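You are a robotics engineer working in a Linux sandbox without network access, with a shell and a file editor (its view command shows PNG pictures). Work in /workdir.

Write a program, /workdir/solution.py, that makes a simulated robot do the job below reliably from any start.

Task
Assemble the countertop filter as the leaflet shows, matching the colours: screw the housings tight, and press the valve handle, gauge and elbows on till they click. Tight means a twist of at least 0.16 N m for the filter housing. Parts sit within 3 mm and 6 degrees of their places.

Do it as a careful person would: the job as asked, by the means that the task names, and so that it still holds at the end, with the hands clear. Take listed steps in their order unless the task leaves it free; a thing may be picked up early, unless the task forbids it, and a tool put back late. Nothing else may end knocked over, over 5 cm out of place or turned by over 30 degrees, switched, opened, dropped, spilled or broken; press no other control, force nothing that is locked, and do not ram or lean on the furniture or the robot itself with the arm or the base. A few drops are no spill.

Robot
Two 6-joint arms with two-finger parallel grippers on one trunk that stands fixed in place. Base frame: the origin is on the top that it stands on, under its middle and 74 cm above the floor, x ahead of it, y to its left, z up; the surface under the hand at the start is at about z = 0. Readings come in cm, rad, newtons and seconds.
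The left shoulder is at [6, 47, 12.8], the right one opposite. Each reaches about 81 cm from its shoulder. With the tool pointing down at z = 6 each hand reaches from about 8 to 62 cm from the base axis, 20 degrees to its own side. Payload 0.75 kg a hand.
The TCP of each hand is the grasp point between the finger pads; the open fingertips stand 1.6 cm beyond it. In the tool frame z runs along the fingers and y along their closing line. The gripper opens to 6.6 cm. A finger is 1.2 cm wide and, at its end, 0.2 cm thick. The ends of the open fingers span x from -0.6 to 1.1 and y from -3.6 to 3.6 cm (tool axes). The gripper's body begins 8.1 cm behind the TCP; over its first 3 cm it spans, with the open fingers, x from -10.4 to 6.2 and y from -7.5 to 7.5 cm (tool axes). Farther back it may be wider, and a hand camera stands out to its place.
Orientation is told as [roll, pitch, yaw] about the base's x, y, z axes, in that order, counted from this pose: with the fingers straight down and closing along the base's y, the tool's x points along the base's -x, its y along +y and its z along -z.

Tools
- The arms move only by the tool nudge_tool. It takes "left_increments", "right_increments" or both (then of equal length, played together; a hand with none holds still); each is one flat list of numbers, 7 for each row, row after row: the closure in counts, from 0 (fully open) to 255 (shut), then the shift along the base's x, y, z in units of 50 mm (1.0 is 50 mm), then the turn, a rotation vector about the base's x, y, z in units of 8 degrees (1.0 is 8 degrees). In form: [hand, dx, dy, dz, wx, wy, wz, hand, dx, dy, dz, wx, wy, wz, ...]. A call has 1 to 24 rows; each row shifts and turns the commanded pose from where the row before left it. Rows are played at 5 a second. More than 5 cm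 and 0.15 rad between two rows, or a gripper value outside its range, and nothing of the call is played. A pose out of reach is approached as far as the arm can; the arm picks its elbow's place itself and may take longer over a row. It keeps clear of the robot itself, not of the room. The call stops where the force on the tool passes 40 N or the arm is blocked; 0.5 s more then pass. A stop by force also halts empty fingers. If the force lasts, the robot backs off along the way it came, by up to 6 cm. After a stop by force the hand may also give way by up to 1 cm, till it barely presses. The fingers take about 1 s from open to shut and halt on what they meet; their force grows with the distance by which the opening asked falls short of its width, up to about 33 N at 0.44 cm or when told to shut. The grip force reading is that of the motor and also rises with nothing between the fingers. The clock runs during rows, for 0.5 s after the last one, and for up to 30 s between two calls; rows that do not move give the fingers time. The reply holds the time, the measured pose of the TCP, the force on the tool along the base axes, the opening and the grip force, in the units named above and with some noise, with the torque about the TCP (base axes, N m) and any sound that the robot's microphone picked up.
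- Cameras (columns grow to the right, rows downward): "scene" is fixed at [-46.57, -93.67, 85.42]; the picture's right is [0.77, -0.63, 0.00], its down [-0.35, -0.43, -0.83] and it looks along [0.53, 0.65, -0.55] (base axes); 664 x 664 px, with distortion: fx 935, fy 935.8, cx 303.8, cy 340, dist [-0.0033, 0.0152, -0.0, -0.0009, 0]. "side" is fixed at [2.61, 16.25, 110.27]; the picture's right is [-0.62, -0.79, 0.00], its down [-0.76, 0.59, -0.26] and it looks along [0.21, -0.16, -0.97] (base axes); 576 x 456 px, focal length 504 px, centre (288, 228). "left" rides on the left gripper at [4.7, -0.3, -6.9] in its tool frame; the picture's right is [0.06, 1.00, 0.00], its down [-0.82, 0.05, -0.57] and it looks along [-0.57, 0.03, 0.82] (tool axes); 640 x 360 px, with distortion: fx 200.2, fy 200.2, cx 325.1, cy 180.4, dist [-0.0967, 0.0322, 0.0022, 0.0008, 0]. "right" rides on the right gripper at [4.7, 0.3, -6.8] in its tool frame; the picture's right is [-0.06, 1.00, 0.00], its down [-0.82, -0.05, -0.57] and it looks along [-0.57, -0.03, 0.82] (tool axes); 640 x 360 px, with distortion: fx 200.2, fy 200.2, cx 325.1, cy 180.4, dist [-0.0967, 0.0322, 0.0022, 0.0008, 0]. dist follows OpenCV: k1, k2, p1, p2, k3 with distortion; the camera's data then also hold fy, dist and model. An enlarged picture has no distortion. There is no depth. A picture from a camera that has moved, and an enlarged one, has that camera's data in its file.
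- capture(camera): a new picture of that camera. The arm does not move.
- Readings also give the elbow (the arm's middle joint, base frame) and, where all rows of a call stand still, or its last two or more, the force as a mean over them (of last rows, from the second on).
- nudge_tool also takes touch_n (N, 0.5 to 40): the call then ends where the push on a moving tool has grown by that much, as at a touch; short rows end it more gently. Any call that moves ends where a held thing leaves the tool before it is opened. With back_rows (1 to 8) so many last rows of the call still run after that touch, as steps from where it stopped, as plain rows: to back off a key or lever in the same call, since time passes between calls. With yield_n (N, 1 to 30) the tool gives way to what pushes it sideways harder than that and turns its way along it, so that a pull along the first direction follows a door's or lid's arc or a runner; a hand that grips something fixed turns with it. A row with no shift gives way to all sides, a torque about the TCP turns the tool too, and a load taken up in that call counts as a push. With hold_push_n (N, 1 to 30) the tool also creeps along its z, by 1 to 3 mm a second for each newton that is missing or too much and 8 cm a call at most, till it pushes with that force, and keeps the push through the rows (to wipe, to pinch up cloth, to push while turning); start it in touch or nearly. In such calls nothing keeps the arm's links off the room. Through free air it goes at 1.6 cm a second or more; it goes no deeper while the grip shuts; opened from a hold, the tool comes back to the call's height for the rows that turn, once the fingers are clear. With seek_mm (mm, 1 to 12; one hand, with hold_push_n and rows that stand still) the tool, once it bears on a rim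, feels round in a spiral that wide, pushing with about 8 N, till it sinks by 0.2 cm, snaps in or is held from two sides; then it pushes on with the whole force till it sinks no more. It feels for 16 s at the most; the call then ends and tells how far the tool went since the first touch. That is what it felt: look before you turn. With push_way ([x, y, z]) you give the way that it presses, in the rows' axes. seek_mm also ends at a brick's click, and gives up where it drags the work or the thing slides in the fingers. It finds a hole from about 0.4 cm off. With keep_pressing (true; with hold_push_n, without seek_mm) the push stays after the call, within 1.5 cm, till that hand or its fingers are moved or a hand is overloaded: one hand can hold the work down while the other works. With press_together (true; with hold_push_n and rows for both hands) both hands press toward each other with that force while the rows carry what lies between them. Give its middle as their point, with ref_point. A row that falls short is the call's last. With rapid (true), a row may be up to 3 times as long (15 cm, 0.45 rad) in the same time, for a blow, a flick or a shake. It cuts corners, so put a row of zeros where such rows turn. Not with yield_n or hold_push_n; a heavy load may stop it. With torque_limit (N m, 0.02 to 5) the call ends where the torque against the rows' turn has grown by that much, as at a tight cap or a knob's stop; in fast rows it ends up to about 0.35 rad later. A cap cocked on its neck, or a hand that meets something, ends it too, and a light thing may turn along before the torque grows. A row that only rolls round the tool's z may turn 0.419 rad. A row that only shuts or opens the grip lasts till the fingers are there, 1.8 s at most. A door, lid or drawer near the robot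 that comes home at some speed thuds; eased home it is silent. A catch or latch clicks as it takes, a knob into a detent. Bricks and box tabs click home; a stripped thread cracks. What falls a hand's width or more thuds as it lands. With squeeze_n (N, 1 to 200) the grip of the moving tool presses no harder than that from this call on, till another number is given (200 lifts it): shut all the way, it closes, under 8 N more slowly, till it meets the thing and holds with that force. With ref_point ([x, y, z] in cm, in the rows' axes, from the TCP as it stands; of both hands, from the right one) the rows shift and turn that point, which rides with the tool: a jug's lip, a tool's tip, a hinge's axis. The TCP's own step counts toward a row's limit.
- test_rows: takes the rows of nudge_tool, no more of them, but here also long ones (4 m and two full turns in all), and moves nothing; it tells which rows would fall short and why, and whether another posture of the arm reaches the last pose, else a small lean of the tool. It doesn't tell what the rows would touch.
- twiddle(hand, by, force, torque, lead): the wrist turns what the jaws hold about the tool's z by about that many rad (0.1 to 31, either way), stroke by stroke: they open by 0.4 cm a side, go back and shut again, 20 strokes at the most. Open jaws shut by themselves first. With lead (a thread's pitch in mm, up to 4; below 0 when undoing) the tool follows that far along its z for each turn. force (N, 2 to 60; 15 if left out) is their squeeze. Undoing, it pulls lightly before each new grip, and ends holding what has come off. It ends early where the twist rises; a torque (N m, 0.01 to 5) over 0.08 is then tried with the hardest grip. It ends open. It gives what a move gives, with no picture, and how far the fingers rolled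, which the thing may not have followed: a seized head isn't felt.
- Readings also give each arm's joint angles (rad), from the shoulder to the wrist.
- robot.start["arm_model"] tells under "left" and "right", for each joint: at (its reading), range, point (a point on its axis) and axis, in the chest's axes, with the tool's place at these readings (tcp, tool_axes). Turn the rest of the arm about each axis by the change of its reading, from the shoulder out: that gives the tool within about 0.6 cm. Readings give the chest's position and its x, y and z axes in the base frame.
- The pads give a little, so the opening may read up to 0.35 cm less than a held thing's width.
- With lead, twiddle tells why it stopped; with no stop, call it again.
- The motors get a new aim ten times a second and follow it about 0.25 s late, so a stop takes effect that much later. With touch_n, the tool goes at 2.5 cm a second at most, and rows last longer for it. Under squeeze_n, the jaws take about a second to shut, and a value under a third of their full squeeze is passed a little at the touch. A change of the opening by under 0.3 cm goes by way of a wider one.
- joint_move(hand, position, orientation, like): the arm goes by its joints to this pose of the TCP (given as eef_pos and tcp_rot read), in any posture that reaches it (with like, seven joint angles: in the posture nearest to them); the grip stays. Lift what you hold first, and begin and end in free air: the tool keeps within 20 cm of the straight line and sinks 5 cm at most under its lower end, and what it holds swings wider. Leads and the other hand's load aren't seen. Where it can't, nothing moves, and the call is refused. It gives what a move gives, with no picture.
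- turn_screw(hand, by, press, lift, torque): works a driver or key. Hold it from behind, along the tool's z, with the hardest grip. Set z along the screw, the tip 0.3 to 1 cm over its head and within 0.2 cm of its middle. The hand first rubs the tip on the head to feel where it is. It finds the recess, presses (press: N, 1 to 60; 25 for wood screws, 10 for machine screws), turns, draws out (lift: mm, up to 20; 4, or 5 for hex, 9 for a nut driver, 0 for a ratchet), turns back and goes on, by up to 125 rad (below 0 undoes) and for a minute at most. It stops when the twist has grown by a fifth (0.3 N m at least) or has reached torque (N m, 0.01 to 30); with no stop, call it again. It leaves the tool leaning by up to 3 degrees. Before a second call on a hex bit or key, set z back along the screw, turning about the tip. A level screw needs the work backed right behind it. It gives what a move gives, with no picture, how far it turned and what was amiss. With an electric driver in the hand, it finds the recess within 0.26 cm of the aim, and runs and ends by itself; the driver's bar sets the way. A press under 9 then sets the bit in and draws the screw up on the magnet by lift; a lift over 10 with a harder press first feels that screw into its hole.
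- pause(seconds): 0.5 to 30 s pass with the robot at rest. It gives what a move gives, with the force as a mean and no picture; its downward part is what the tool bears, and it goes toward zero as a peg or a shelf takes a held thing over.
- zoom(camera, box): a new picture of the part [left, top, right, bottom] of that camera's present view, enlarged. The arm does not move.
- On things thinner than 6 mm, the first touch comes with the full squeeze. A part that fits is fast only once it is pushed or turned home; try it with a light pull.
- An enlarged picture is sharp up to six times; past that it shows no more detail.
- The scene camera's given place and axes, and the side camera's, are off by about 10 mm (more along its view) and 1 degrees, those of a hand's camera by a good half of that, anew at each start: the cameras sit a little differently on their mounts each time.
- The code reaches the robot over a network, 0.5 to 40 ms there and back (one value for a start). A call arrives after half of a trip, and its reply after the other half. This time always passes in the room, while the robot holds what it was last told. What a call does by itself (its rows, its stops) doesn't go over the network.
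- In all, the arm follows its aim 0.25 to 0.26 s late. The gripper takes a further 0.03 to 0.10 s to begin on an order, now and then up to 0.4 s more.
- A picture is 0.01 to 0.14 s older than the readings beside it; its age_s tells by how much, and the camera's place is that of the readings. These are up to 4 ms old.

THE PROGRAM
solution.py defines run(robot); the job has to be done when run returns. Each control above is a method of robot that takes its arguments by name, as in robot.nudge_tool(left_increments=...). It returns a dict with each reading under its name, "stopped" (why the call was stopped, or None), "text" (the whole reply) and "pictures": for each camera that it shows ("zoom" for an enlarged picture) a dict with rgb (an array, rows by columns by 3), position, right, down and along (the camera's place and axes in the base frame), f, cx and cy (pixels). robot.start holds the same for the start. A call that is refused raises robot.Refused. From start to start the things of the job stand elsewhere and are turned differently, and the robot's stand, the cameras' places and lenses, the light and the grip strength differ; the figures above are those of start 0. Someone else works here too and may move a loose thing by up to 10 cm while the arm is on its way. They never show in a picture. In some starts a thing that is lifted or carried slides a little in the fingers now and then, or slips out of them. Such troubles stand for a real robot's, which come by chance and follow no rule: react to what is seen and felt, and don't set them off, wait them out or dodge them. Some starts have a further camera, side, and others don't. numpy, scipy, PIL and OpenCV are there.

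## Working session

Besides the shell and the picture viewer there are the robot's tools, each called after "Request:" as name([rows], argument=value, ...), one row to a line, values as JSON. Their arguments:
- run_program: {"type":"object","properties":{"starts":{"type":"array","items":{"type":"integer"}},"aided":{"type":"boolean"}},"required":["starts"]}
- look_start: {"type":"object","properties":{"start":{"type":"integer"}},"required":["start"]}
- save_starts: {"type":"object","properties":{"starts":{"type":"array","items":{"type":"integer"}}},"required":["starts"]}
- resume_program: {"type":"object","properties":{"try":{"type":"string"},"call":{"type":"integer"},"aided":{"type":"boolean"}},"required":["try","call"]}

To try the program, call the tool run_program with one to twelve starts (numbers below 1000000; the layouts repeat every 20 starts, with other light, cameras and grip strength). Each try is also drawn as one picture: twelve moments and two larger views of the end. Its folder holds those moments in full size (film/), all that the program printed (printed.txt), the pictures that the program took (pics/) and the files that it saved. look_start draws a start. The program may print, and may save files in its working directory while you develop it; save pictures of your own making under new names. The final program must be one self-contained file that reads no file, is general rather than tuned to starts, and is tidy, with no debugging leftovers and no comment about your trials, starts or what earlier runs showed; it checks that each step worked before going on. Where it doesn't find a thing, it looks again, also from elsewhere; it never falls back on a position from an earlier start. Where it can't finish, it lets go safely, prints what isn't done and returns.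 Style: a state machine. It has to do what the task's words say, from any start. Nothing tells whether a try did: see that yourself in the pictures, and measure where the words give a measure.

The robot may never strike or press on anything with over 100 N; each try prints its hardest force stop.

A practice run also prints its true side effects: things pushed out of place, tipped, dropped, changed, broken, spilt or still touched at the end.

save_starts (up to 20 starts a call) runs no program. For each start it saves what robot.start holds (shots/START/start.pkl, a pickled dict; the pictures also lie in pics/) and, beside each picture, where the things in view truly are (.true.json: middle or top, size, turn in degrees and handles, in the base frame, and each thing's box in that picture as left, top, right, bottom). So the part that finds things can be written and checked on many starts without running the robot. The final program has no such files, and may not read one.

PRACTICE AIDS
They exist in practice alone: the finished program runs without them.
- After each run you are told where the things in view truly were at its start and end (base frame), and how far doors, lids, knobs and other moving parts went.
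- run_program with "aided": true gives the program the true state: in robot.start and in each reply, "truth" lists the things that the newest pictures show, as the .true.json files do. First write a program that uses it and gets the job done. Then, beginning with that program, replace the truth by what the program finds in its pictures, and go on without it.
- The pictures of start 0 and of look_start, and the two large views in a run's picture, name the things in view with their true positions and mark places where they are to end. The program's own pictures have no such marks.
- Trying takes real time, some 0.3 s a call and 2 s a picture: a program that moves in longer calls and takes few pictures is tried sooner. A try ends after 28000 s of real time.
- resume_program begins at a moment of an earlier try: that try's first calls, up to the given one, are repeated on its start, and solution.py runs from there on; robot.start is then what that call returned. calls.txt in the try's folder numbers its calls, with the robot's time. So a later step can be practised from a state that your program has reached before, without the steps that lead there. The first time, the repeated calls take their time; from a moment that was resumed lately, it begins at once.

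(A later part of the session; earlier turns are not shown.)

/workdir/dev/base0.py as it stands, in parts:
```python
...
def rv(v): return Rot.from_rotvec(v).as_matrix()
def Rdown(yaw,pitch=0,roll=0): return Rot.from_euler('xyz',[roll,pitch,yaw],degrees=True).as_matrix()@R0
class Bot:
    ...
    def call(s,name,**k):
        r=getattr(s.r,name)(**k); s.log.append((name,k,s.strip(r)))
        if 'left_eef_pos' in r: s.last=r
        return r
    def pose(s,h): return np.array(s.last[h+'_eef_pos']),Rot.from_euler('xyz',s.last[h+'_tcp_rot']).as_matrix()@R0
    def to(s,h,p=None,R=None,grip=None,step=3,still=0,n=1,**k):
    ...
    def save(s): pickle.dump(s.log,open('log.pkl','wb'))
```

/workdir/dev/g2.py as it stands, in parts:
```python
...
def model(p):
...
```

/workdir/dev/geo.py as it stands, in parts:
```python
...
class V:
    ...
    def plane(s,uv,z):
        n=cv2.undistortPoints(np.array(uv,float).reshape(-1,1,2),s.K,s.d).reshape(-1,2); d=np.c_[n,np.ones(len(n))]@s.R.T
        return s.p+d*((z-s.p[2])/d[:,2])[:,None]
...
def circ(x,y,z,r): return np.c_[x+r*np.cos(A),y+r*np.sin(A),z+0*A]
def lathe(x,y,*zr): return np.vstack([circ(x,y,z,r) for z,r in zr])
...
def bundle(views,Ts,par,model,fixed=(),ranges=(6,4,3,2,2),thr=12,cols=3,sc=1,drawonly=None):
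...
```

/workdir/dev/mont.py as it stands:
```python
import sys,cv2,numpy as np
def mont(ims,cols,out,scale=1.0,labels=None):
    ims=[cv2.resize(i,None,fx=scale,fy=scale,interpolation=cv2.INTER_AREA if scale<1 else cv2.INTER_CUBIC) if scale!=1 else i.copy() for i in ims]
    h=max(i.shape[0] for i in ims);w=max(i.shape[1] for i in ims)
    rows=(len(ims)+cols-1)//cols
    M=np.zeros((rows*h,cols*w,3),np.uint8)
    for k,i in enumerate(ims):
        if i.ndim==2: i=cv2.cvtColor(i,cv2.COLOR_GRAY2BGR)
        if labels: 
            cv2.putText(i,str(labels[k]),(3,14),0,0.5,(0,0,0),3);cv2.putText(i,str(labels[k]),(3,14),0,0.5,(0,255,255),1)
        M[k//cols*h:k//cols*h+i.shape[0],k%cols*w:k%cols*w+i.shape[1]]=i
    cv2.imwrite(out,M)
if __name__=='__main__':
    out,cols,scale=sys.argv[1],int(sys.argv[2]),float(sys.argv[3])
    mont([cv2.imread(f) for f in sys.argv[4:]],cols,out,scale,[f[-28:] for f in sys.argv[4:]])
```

View /workdir/v/a.png

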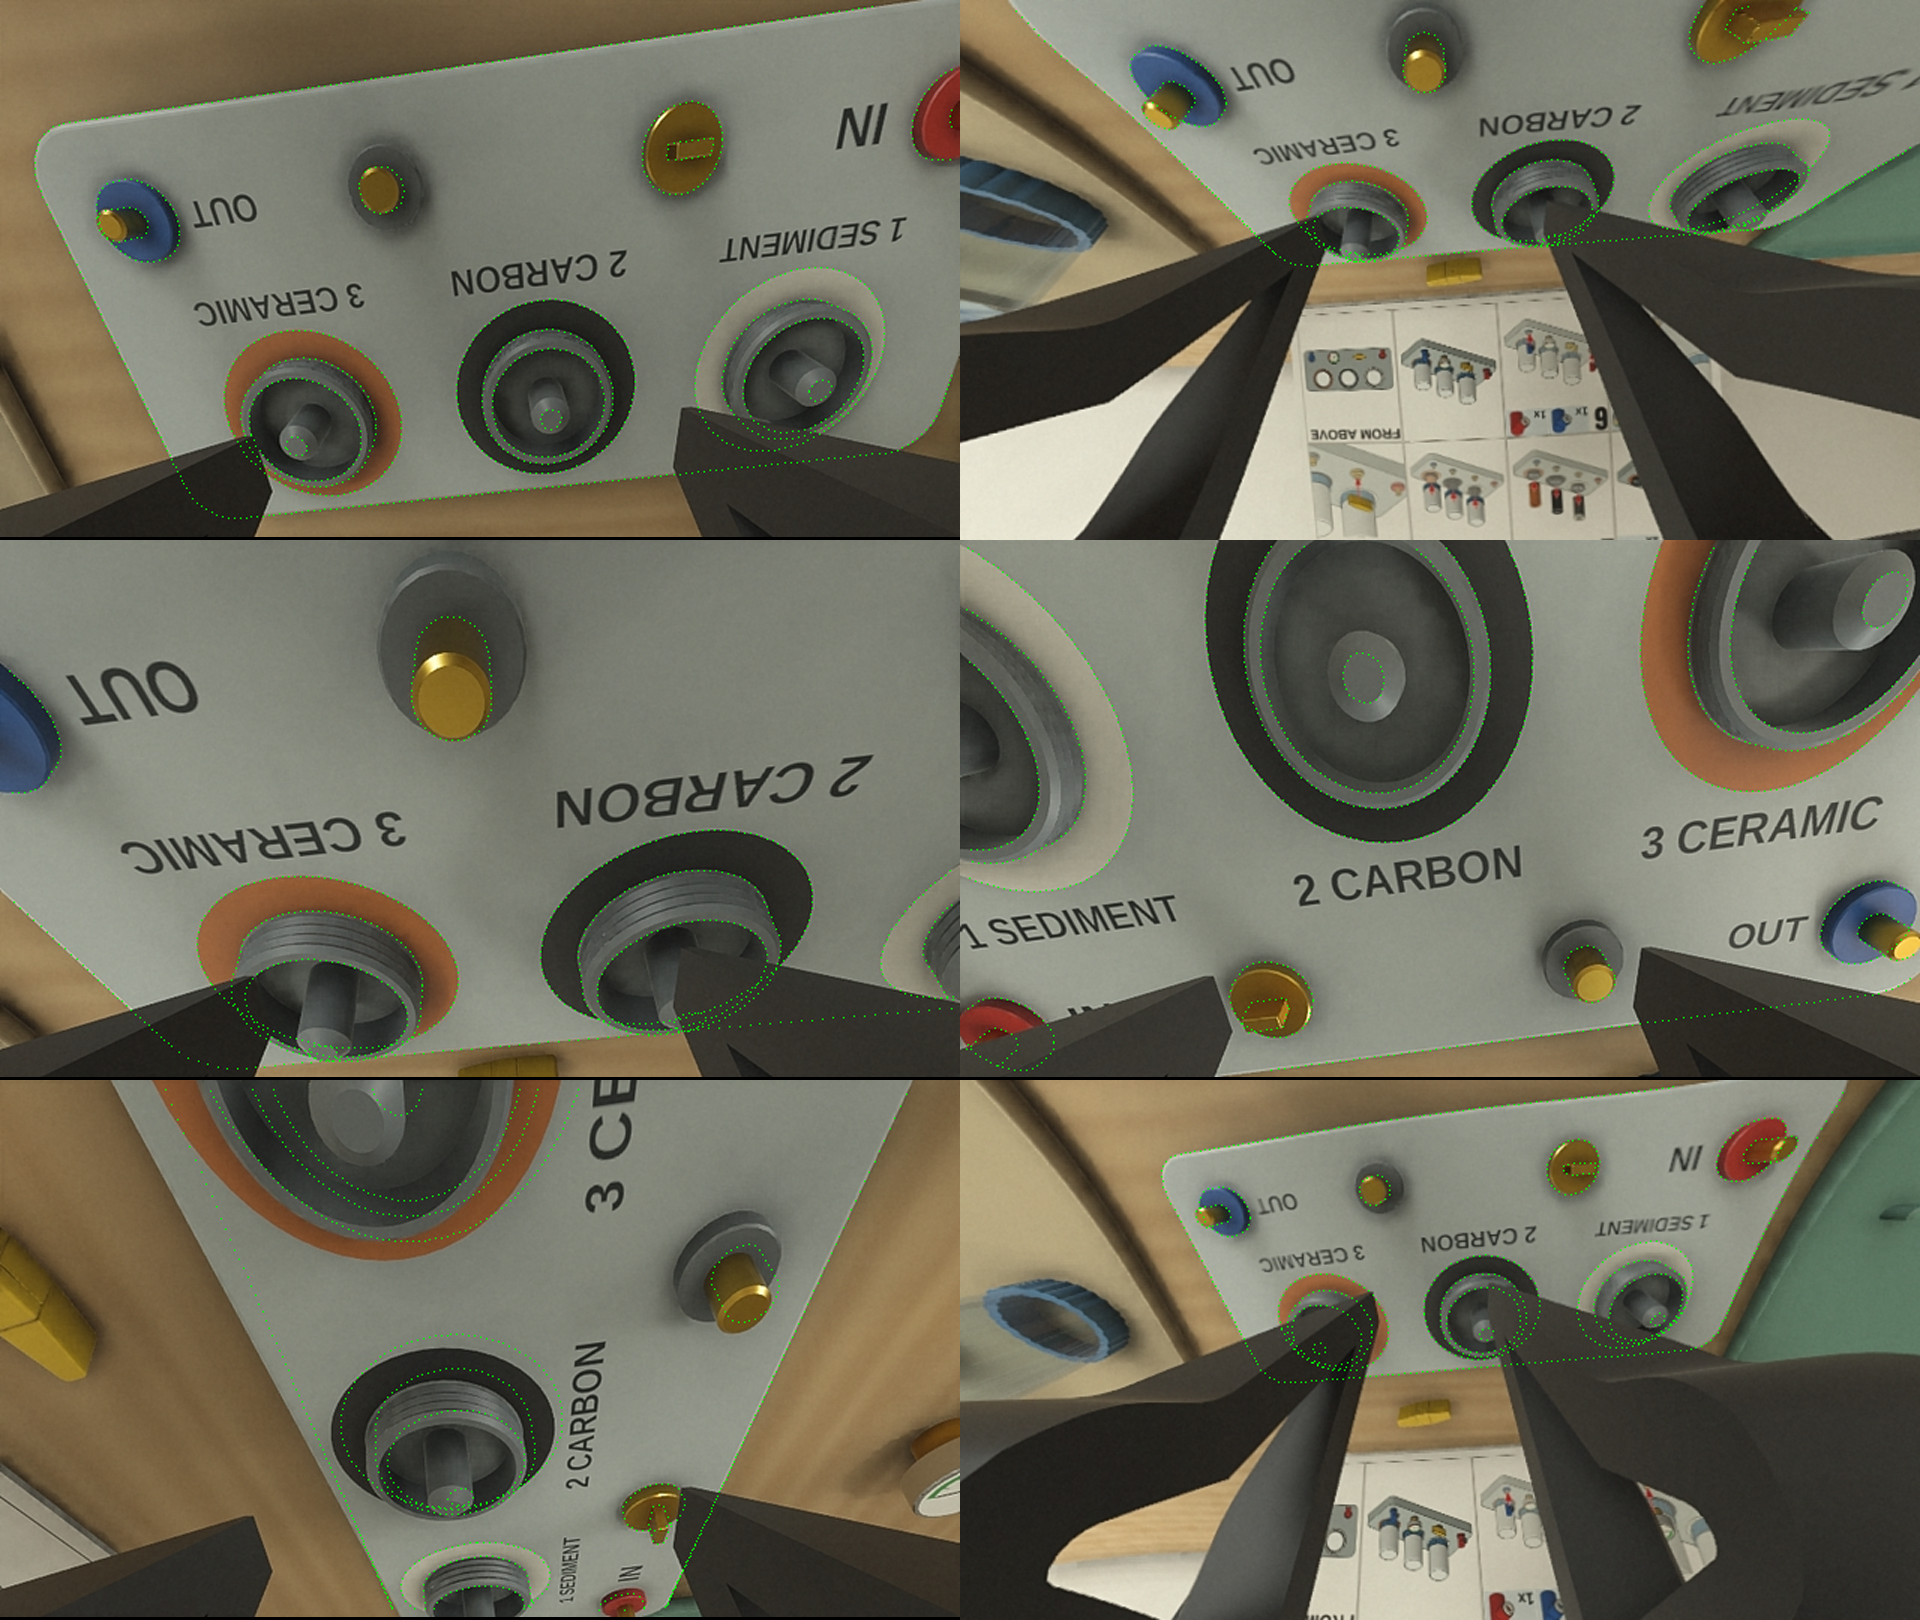

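```bash
cd /workdir; cat >> dev/base0.py <<'E'
def proj(c,p):
    d=np.array(p)-c['position']; z=d@c['along']; x,y=(d@c['right'])/z,(d@c['down'])/z; r=x*x+y*y; k=c.get('dist',[0,0]); g=1+k[0]*r+k[1]*r*r
    return np.array([c['cx']+c['f']*x*g, c['cy']+c['f']*y*g])
def zoom_at(b,cam,c,p,half):
    u=proj(c,p); H,W=c['rgb'].shape[:2]; d=(np.array(p)-c['position'])@c['along']; h=half*c['f']/d; w=h*W/H
    u=np.clip(u,[w,h],[W-w,H-h])
    return b.call('zoom',camera=cam,box=[int(u[0]-w),int(u[1]-h),int(u[0]+w),int(u[1]+h)])
E
cat dev/base0.py - > solution.py <<'E'
def run(robot):
    b=Bot(robot); T={}
    for t in robot.start['truth']: T.setdefault(t['name'],t)
    b.to('left',[30,35,25],Rdown(0)); b.to('right',[30,-35,25],Rdown(0))
    for h,name,yaws in (('left','red elbow',(-40,-130)),('left','pressure gauge',(0,-90)),('left','carbon cartridge',(0,)),('left','sediment cartridge',(-60,)),('right','valve handle',(0,80)),('right','filter housing',(40,))):
        c=np.array(T[name]['centre']); top=T[name]['foot_top_z'][1]; print(name,T[name])
        for yaw in yaws:
            d=np.array([np.cos(np.radians(yaw)),np.sin(np.radians(yaw)),0])
            for p,R in ((np.r_[c[:2],top+3.5],Rdown(yaw)),(np.r_[c[:2],13]-d*9,Rdown(yaw,-15))):
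                b.to(h,np.r_[b.cmd[h][0][:2],16]); b.to(h,np.r_[p[:2],16],R); b.to(h,p,still=4)
                r=b.call('capture',camera=h); zoom_at(b,h,r['pictures'][h],c,3.0 if top<5 else 6)
        b.to(h,np.r_[b.cmd[h][0][:2],20]); b.to(h,[30,35 if h=='left' else -35,25],Rdown(0))
    sc=robot.start['pictures']['scene']
    for yaw,g in((0,0),(90,0),(90,200)):
        p=np.array([33,-15,22.]); v=p-sc['position']; v/=np.linalg.norm(v); az=np.degrees(np.arctan2(v[1],v[0])); el=np.degrees(np.arcsin(-v[2]))
        b.to('right',p,Rdown(az,el*0.6)@rv([0,0,np.radians(yaw)]),grip=g,still=4)
        zoom_at(b,'scene',sc,p+[0,0,7],13)
    b.save()
E
```

```text
(no output)
```

Request:
run_program(starts=[4], aided=true)

```text
start 4: the program ran to its end; ended at 117 s after 110 calls; force stops 0; side effects: none; picture: runs/007_start4/film.png
truly, at the start (base frame, cm): filter foot middle [34.8, -12.0, 2.7], turned -86.0 degrees; sediment cartridge middle [14.3, 16.5, 4.1], turned -90.0 degrees; carbon cartridge middle [34.6, 17.0, 4.5], turned -135.0 degrees; ceramic cartridge middle [32.6, 28.1, 4.5], turned -164.0 degrees; filter housing middle [9.4, -29.5, 4.7], turned -19.0 degrees; filter housing middle [37.0, -47.3, 5.1], turned 161.0 degrees; filter housing middle [29.6, -33.7, 5.1], turned 119.0 degrees; valve handle middle [29.6, -42.6, 1.2], turned -140.0 degrees; pressure gauge middle [48.0, 36.3, 1.4], turned -132.0 degrees; red elbow middle [23.3, 12.6, 2.0], turned 23.0 degrees; blue elbow middle [16.1, 29.9, 1.6], turned 75.0 degrees; teal parts tray middle [30.5, 19.0, 0.7], turned -90.0 degrees; filter leaflet middle [57.6, -14.2, 13.3], turned -89.0 degrees; beige parts tray middle [30.5, -42.0, 0.6], turned -90.0 degrees
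truly, at the end (base frame, cm): filter foot middle [34.8, -12.0, 2.7], turned -86.0 degrees; sediment cartridge middle [14.3, 16.5, 4.1], turned -90.0 degrees; carbon cartridge middle [34.6, 17.0, 4.5], turned -135.0 degrees; ceramic cartridge middle [32.6, 28.1, 4.5], turned -164.0 degrees; filter housing middle [9.4, -29.5, 4.7], turned -19.0 degrees; filter housing middle [37.0, -47.3, 5.1], turned 161.0 degrees; filter housing middle [29.6, -33.7, 5.1], turned 119.0 degrees; valve handle middle [29.6, -42.6, 1.2], turned -140.0 degrees; pressure gauge middle [48.0, 36.3, 1.4], turned -132.0 degrees; red elbow middle [23.3, 12.6, 2.0], turned 23.0 degrees; blue elbow middle [16.1, 29.9, 1.6], turned 75.0 degrees; filter leaflet middle [57.6, -14.2, 13.3], turned -89.0 degrees; teal parts tray middle [30.5, 19.0, 0.7], turned -90.0 degrees; beige parts tray middle [30.5, -42.0, 0.6], turned -90.0 degrees
red elbow {'name': 'red elbow', 'centre': [23.3, 12.6, 2.0], 'size': [1.7, 2.8, 3.1], 'yaw': 23.0, 'tilt': 0, 'foot_top_z': [0.4, 3.5]}
pressure gauge {'name': 'pressure gauge', 'centre': [48.0, 36.3, 1.4], 'size': [4.0, 4.0, 2.8], 'yaw': -132.0, 'tilt': 0, 'foot_top_z': [0.0, 2.8]}
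carbon cartridge {'name': 'carbon cartridge', 'centre': [34.6, 17.0, 4.5], 'size': [3.6, 3.6, 8.2], 'yaw': -135.0, 'tilt': 0, 'foot_top_z': [0.4, 8.6]}
sediment cartridge {'name': 'sediment cartridge', 'centre': [14.3, 16.5, 4.1], 'size': [3.6, 3.6, 8.2], 'yaw': -90.0, 'tilt': 0, 'foot_top_z': [0.0, 8.2]}
STOP stopped in row 3 (left hand): the arm was blocked (upper arm on something outside); the commanded pose is now the measured one
STOP stopped in row 3 (left hand): the arm was blocked; the commanded pose is now the measured one
valve handle {'name': 'valve handle', 'centre': [29.6, -42.6, 1.2], 'size': [4.4, 1.2, 1.6], 'yaw': -140.0, 'tilt': 0, 'foot_top_z': [0.4, 2.0]}
filter housing {'name': 'filter housing', 'centre': [9.4, -29.5, 4.7], 'size': [5.6, 5.6, 9.3], 'yaw': -19.0, 'tilt': 0, 'foot_top_z': [0.0, 9.3]}
```

```bash
cd /workdir; D=$(ls -d runs/* | tail -1); python3 dev/mont.py v/a.png 4 0.75 $(ls $D/pics/*zoom.png | head -18); python3 dev/mont.py v/b.png 3 0.9 $(ls $D/pics/*zoom.png | tail -3)
```

```text
(no output)
```

View /workdir/v/a.png

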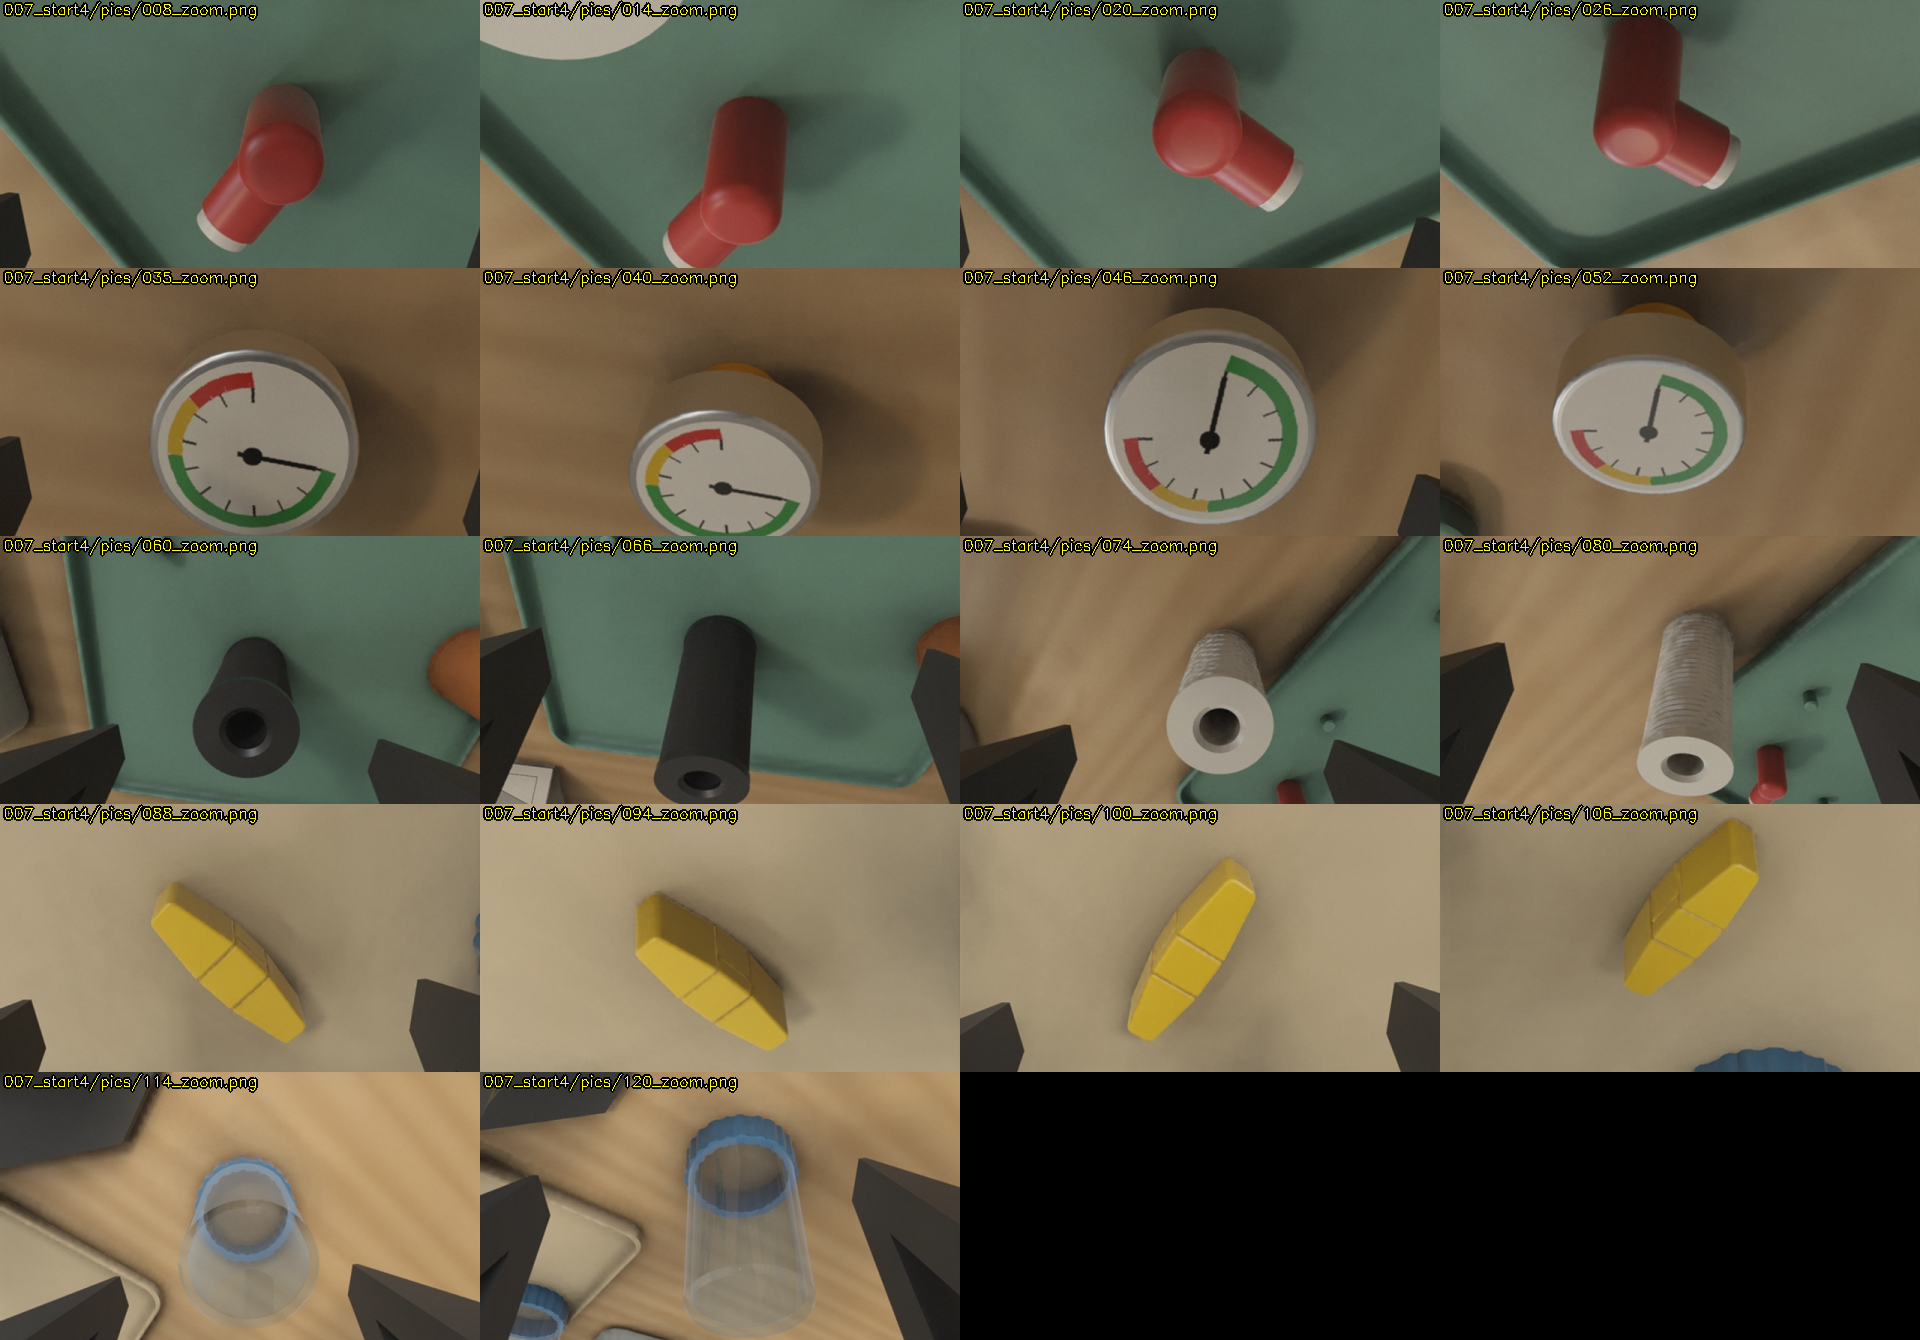

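View /workdir/v/b.png

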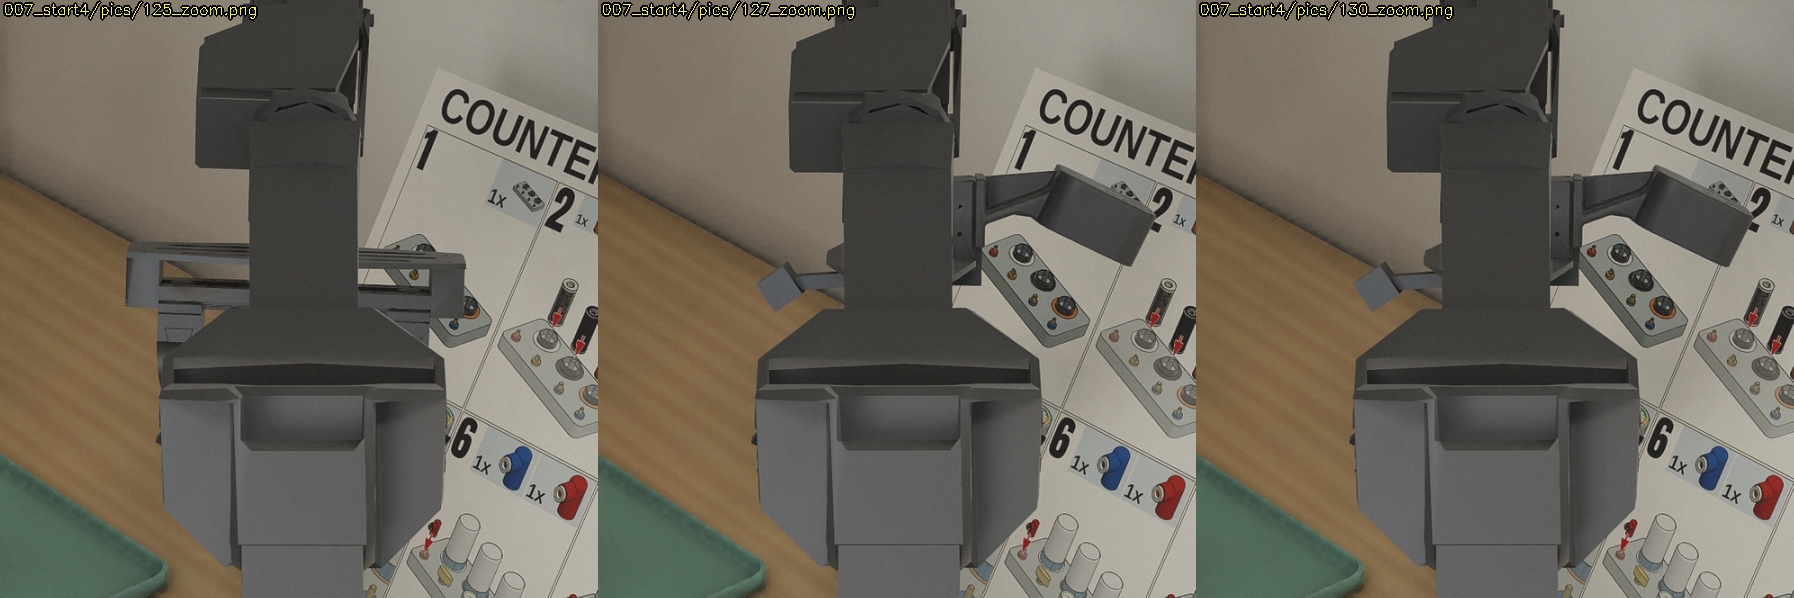

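```bash
cd /workdir; python3 - <<'E'
import pickle
L=pickle.load(open('runs/007_start4/log.pkl','rb'))
for n,k,r in L:
    if r.get('stopped'): print(r['left_eef_pos'],r['left_joint angles'],r['left_elbow'],r['left_ft_force'])
print(min(r['right_joint angles'][1] for n,k,r in L if 'time' in r))
import sys; sys.path.insert(0,'dev')
from geo import *
print(V('shots/1/pics/000_side.png').plane([(38,92),(2,170),(560,92)],0))
print(V('shots/6/pics/000_side.png').plane([(85,47),(5,180),(560,160)],0))
print(V('shots/8/pics/000_side.png').plane([(40,140),(62,340)],0))
print(V('shots/5/pics/000_side.png').plane([(10,162),(20,340)],0))
print(V('shots/4/pics/000_side.png').plane([(513,60),(440,10),(370,340)],0))
E
cat dev/base0.py - > solution.py <<'E'
def run(robot):
    b=Bot(robot)
    b.to('right',[30,-22,30],Rdown(90,-60))
    for yaw,g in((0,0),(90,0),(90,200),(-90,130)):
        p=np.array([30,15,20.])
        b.to('left',p,Rdown(yaw),grip=g,still=4); print(b.pose('left'),b.last['left_width'])
        c=b.call('capture',camera='right')['pictures']['right']
        zoom_at(b,'right',c,p+[0,0,6],10)
    b.save()
E
```

```text
[10.44, 23.13, 15.78] [1.44, -0.476, 0.0, 2.276, -0.07, 1.166, 0.433] [4.9, 55.39, 42.19] [0.8, 2.0, -2.9]
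[11.26, 23.37, 19.37] [1.389, -0.475, 0.0, 2.149, -0.047, 1.33, 0.41] [4.5, 55.3, 42.2] [0.1, -1.5, 0.3]
-0.906
[[ 67.877  62.916   0.   ]
 [ 46.192  68.886   0.   ]
 [ 68.143 -70.199   0.   ]]
[[ 72.923  62.488   0.   ]
 [ 29.323  66.244   0.   ]
 [ 76.9   -70.167   0.   ]]
[[73.91  67.214  0.   ]
 [19.545 68.945  0.   ]]
[[73.929 66.421  0.   ]
 [27.087 65.796  0.   ]]
[[ 68.492  63.333   0.   ]
 [ 44.926  69.171   0.   ]
 [ 64.478 -21.691   0.   ]]
```

Request:
run_program(starts=[4], aided=true)

```text
start 4: the program ran to its end; ended at 18 s after 14 calls; force stops 0; side effects: none; picture: runs/008_start4/film.png
truly, at the start (base frame, cm): filter foot middle [34.8, -12.0, 2.7], turned -86.0 degrees; sediment cartridge middle [14.3, 16.5, 4.1], turned -90.0 degrees; carbon cartridge middle [34.6, 17.0, 4.5], turned -135.0 degrees; ceramic cartridge middle [32.6, 28.1, 4.5], turned -164.0 degrees; filter housing middle [9.4, -29.5, 4.7], turned -19.0 degrees; filter housing middle [37.0, -47.3, 5.1], turned 161.0 degrees; filter housing middle [29.6, -33.7, 5.1], turned 119.0 degrees; valve handle middle [29.6, -42.6, 1.2], turned -140.0 degrees; pressure gauge middle [48.0, 36.3, 1.4], turned -132.0 degrees; red elbow middle [23.3, 12.6, 2.0], turned 23.0 degrees; blue elbow middle [16.1, 29.9, 1.6], turned 75.0 degrees; teal parts tray middle [30.5, 19.0, 0.7], turned -90.0 degrees; filter leaflet middle [57.6, -14.2, 13.3], turned -89.0 degrees; beige parts tray middle [30.5, -42.0, 0.6], turned -90.0 degrees
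truly, at the end (base frame, cm): filter foot middle [34.8, -12.0, 2.7], turned -86.0 degrees; sediment cartridge middle [14.3, 16.5, 4.1], turned -90.0 degrees; carbon cartridge middle [34.6, 17.0, 4.5], turned -135.0 degrees; ceramic cartridge middle [32.6, 28.1, 4.5], turned -164.0 degrees; filter housing middle [9.4, -29.5, 4.7], turned -19.0 degrees; filter housing middle [37.0, -47.3, 5.1], turned 161.0 degrees; filter housing middle [29.6, -33.7, 5.1], turned 119.0 degrees; valve handle middle [29.6, -42.6, 1.2], turned -140.0 degrees; pressure gauge middle [48.0, 36.3, 1.4], turned -132.0 degrees; red elbow middle [23.3, 12.6, 2.0], turned 23.0 degrees; blue elbow middle [16.1, 29.9, 1.6], turned 75.0 degrees; teal parts tray middle [30.5, 19.0, 0.7], turned -90.0 degrees; filter leaflet middle [57.6, -14.2, 13.3], turned -89.0 degrees; beige parts tray middle [30.5, -42.0, 0.6], turned -90.0 degrees
(array([30.24, 15.1 , 19.7 ]), array([[-1.   , -0.001, -0.002],
       [-0.001,  1.   ,  0.006],
       [ 0.002,  0.006, -1.   ]])) 6.61
(array([29.96, 15.26, 19.97]), array([[-0.004, -1.   ,  0.005],
       [-1.   ,  0.004,  0.031],
       [-0.031, -0.005, -1.   ]])) 6.61
(array([30.  , 15.19, 19.98]), array([[-0.003, -1.   ,  0.005],
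       [-1.   ,  0.003,  0.028],
       [-0.028, -0.005, -1.   ]])) 1.45
(array([29.73, 15.24, 19.92]), array([[ 0.   ,  0.999, -0.035],
       [ 1.   ,  0.   ,  0.009],
       [ 0.009, -0.035, -0.999]])) 3.25
```

```bash
cd /workdir; D=$(ls -d runs/* | tail -1); python3 dev/mont.py v/a.png 2 1.4 $(ls $D/pics/*zoom.png)
```

```text
(no output)
```

View /workdir/v/a.png

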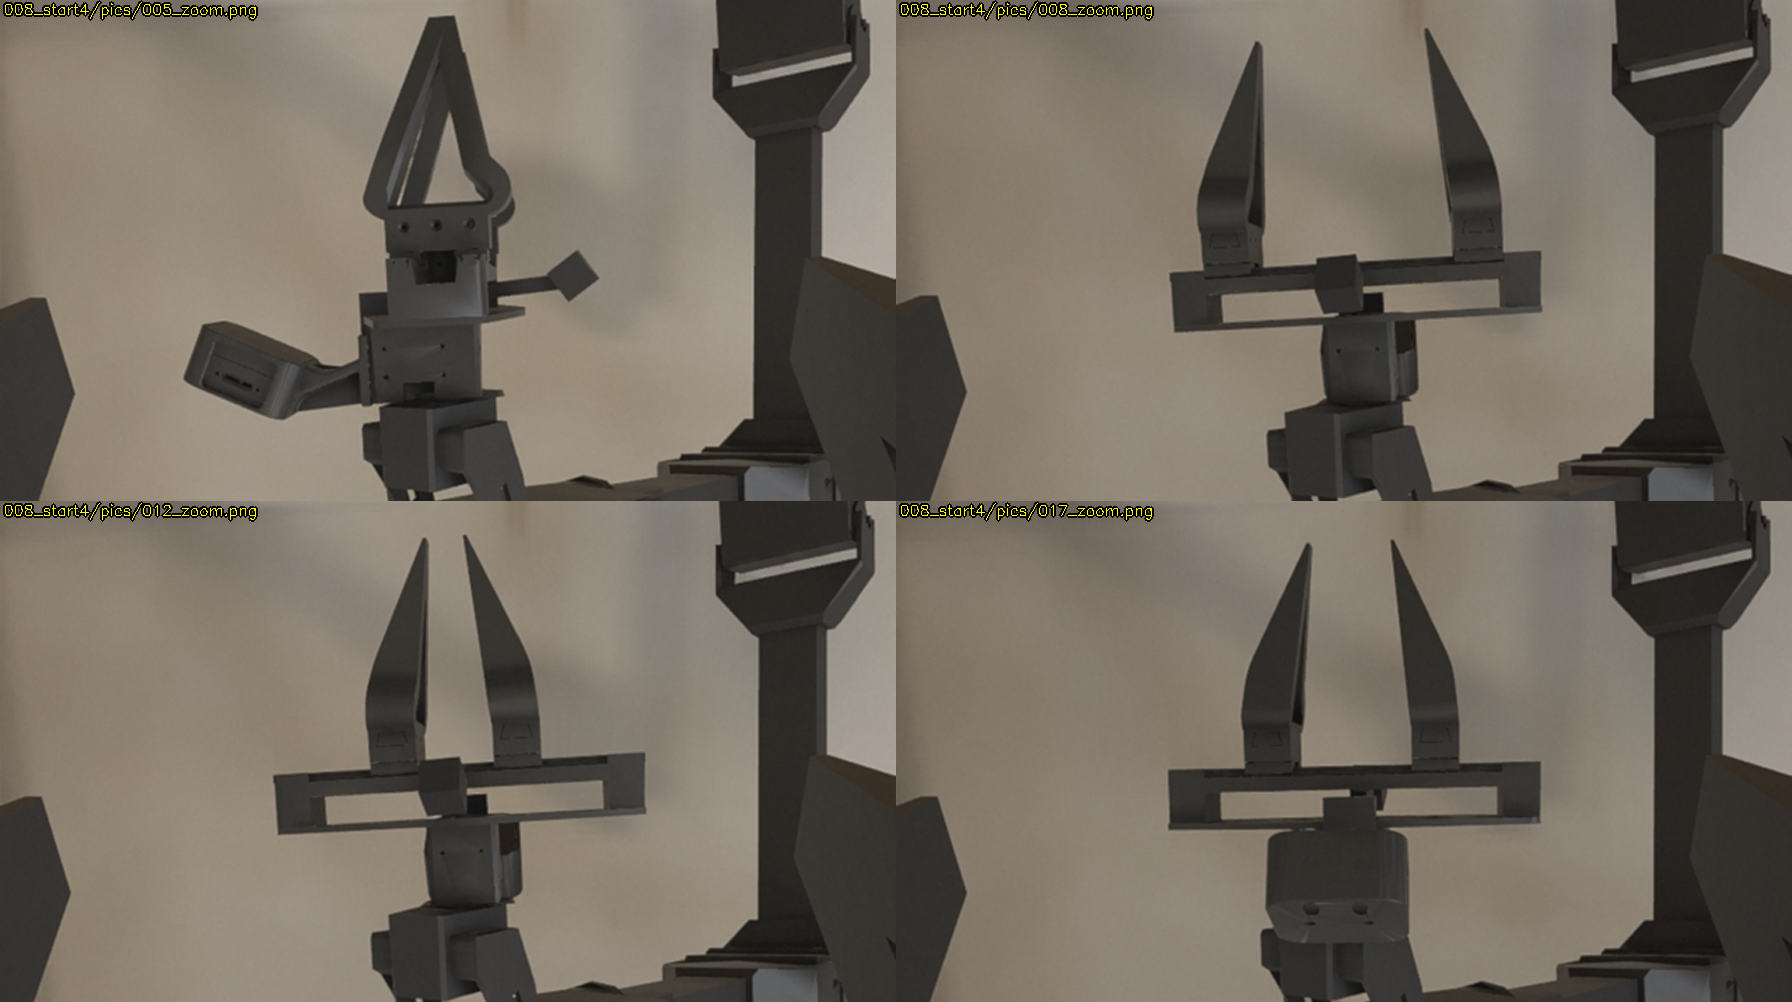

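```bash
cd /workdir/dev; cat > g3.py <<'E'
from geo import *
import sys,shutil
D='../runs/007_start4/pics/'
def init(fs,yaw,pos,anchor):
    views=[];Ts=[]
    for f,uv in fs:
        v=V(D+f+'_zoom.png'); R=v.R.T@Rot.from_euler('z',yaw,degrees=True).as_matrix(); t=v.R.T@(np.array(pos)-v.p)
        a=R@anchor+t; uv=np.array(uv)/0.75; d=np.r_[(uv-v.K[:2,2])/v.K[0,0],1]; t+=d/np.linalg.norm(d)*np.linalg.norm(a)-a
        views.append(v);Ts.append(np.r_[Rot.from_matrix(R).as_rotvec(),t])
    return views,Ts
out=[]
def go(views,Ts,par,model,first=None,**k):
    par,Ts=bundle(views,Ts,par,(lambda p:{a:b for a,b in model(p).items() if a in first}) if first else model,fixed=list(par),ranges=(14,10,8,6),**k)
    par,Ts=bundle(views,Ts,par,model,ranges=(8,6,4,3,3),cols=4,**k); out.append(cv2.imread('../v/a.png'))
    for v,T in zip(views,Ts): print('  ',v.p+v.R@T[3:],Rot.from_matrix(v.R@Rot.from_rotvec(T[:3]).as_matrix()).as_euler('ZYX',degrees=True))
def elbow(p):
    g=type('P',(),p); a=np.linspace(0,np.pi/2,6)
    ycyl=lambda *yr:np.vstack([np.c_[r*np.cos(A),y+0*A,g.sz+r*np.sin(A)] for y,r in yr])
    return dict(b=lathe(0,0,(0,0.85),*[(3.1-g.fl+g.fl*np.sin(x),g.rt-g.fl+g.fl*np.cos(x)) for x in a]),s=ycyl((-0.3,g.sr),(-g.sl,g.sr)),c=ycyl((-g.sl,g.cr),(-g.cl,g.cr)))
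go(*init([('008',(281,170)),('014',(261,214)),('020',(236,140)),('026',(191,143))],23,(23.1,13.1,0.4),np.array([0,0,3.1])),dict(fl=0.45,rt=0.85,sz=2.3,sr=0.7,sl=1.7,cr=0.62,cl=1.95),elbow)
def handle(p):
    g=type('P',(),p); return dict(h=np.array([[a*x,b*y,z] for a in(-1,1) for b in(-1,1) for z,e in((0,g.e),(g.e,0),(1.6-g.e,0),(1.6,g.e)) for x,y in((g.cx,g.w-e),(2.2-g.e-e,g.ew-e),(2.2-e,g.ew-g.e-e))]))
go(*init([('088',(233,172)),('094',(234,190)),('100',(229,163)),('106',(251,129))],-140,(29.6,-42.6,0.4),np.array([0,0,1.6])),dict(cx=0.55,w=0.6,ew=0.3,e=0.05),handle)
def gauge(p):
    g=type('P',(),p)
    tick=lambda a:np.array([[r*np.cos(a)-w*np.sin(a),r*np.sin(a)+w*np.cos(a),2.8] for r in(1.3,1.7) for w in(-0.003,0.003)])
    return dict(h=lathe(0,0,(g.z0,2),(g.z1,2),(2.8,1.9)),dial=circ(0,0,2.8,g.dr),o=circ(0,0,2.8,g.o),i=circ(0,0,2.8,g.i),hub=circ(0,0,2.8,g.hub),st=lathe(0,0,(0,g.sr),(1,g.sr)),**{f'_t{a}':tick(np.radians(a)) for a in(215,45,0,-45)})
go(*init([('035',(252,188)),('040',(243,220)),('046',(250,172)),('052',(208,165))],-132,(48,36.3,0),np.array([0,0,2.8])),dict(z0=1.3,z1=2.65,dr=1.85,o=1.66,i=1.4,hub=0.19,sr=1.0),gauge,thr=6)
def cart(p):
    g=type('P',(),p); return dict(t=lathe(0,0,(8.2-g.c,1.8),(8.2,1.8)),b=lathe(0,0,(g.c,1.8),(0,1.8)),s=lathe(0,0,(g.c,g.r),(8.2-g.c,g.r)),o=circ(0,0,8.2,g.o),i=circ(0,0,g.iz,g.i))
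a=init([('060',(246,194)),('066',(222,245))],0,(34.6,17,0.4),np.array([0,0,8.2])); b=init([('074',(260,188)),('080',(246,230))],0,(14.3,16.5,0),np.array([0,0,8.2]))
go(*a,dict(c=0.3,r=1.72,o=0.9,i=0.67,iz=7.95),cart,thr=6); go(*b,dict(c=0.3,r=1.72,o=0.9,i=0.67,iz=7.95),cart,thr=6)
out[-2:]=[np.hstack([o[:,:1280] for o in out[-2:]])]
def hous(p):
    g=type('P',(),p); return dict(c=lathe(0,0,(0,2.76),(g.h,2.76)),ct=circ(0,0,g.h,2.76),ci=circ(0,0,g.h,g.i),t=lathe(0,0,(g.h,g.r),(9.0,g.r),(9.3,g.r-0.3)))
go(*init([('114',(246,137)),('120',(261,104))],0,(9.4,-29.5,0),np.array([0,0,1.3])),dict(h=1.3,i=2.35,r=2.55),hous,thr=4)
crop=lambda o:np.hstack([o[:,k*640+140:k*640+540] for k in range(4)])
cv2.imwrite('../v/a.png',np.vstack([crop(o) for o in out]))
E
time python3 g3.py
```

```text
986 0.543198385077023 {'fl': 0.45, 'rt': 0.85, 'sz': 2.3, 'sr': 0.7, 'sl': 1.7, 'cr': 0.62, 'cl': 1.95}
1094 0.25167235601657323 {'fl': 0.466, 'rt': 0.857, 'sz': 2.219, 'sr': 0.724, 'sl': 1.892, 'cr': 0.723, 'cl': 1.745}
   [23.572 13.576  1.525] [18.46  -2.472  1.555]
   [23.489 13.215  1.808] [19.588 -2.697  2.474]
   [23.939 13.529  1.579] [18.19  -3.046  1.286]
   [23.595 14.546  0.875] [17.883 -3.89   1.78 ]
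814 0.4822661403097161 {'cx': 0.55, 'w': 0.6, 'ew': 0.3, 'e': 0.05}
808 0.1993078147095142 {'cx': 0.539, 'w': 0.607, 'ew': 0.347, 'e': 0.085}
   [ 30.05  -42.859   0.411] [-138.97    -1.63    -1.453]
   [ 29.598 -42.816   1.334] [-141.804   -3.868   -2.329]
   [ 30.048 -42.558   0.428] [-138.631   -1.791    3.134]
   [ 29.367 -43.345   0.176] [-138.375   -3.504    3.442]
2592 1.3919772603538834 {'z0': 1.3, 'z1': 2.65, 'dr': 1.85, 'o': 1.66, 'i': 1.4, 'hub': 0.19, 'sr': 1.0}
2349 0.4533007505272364 {'z0': 1.472, 'z1': 2.619, 'dr': 1.932, 'o': 1.616, 'i': 1.335, 'hub': 0.191, 'sr': 0.977}
   [49.012 36.62  -0.381] [-136.576    6.686    6.457]
   [47.734 36.569  1.463] [-140.528    3.194   -1.967]
   [48.234 35.843 -0.39 ] [-119.184   -4.656    4.125]
   [47.288 37.5    0.739] [-133.049    1.674   -1.14 ]
814 0.5583314660352607 {'c': 0.3, 'r': 1.72, 'o': 0.9, 'i': 0.67, 'iz': 7.95}
884 0.28082162227635876 {'c': -0.009, 'r': 1.79, 'o': 0.907, 'i': 0.704, 'iz': 8.0}
   [34.99  17.585  1.79 ] [ 0.222 -2.469  2.364]
   [34.74  16.813  2.39 ] [42.676 -4.343 -0.751]
852 1.1706922914149338 {'c': 0.3, 'r': 1.72, 'o': 0.9, 'i': 0.67, 'iz': 7.95}
984 0.2912682364011273 {'c': 0.014, 'r': 1.808, 'o': 0.901, 'i': 0.697, 'iz': 7.995}
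   [15.322 16.884  1.345] [-1.011 -3.148 -0.012]
   [15.116 16.578  1.307] [-2.709 -4.088 -0.239]
1101 1.9388947971355894 {'h': 1.3, 'i': 2.35, 'r': 2.55}
1109 0.7118822931283382 {'h': 1.448, 'i': 2.742, 'r': 2.745}
   [  9.786 -28.927  -0.055] [30.182  1.625  0.13 ]
   [  9.05  -28.145   0.421] [16.686  2.027  1.395]
real	0m17.679s
user	0m32.214s
sys	0m0.185s
```

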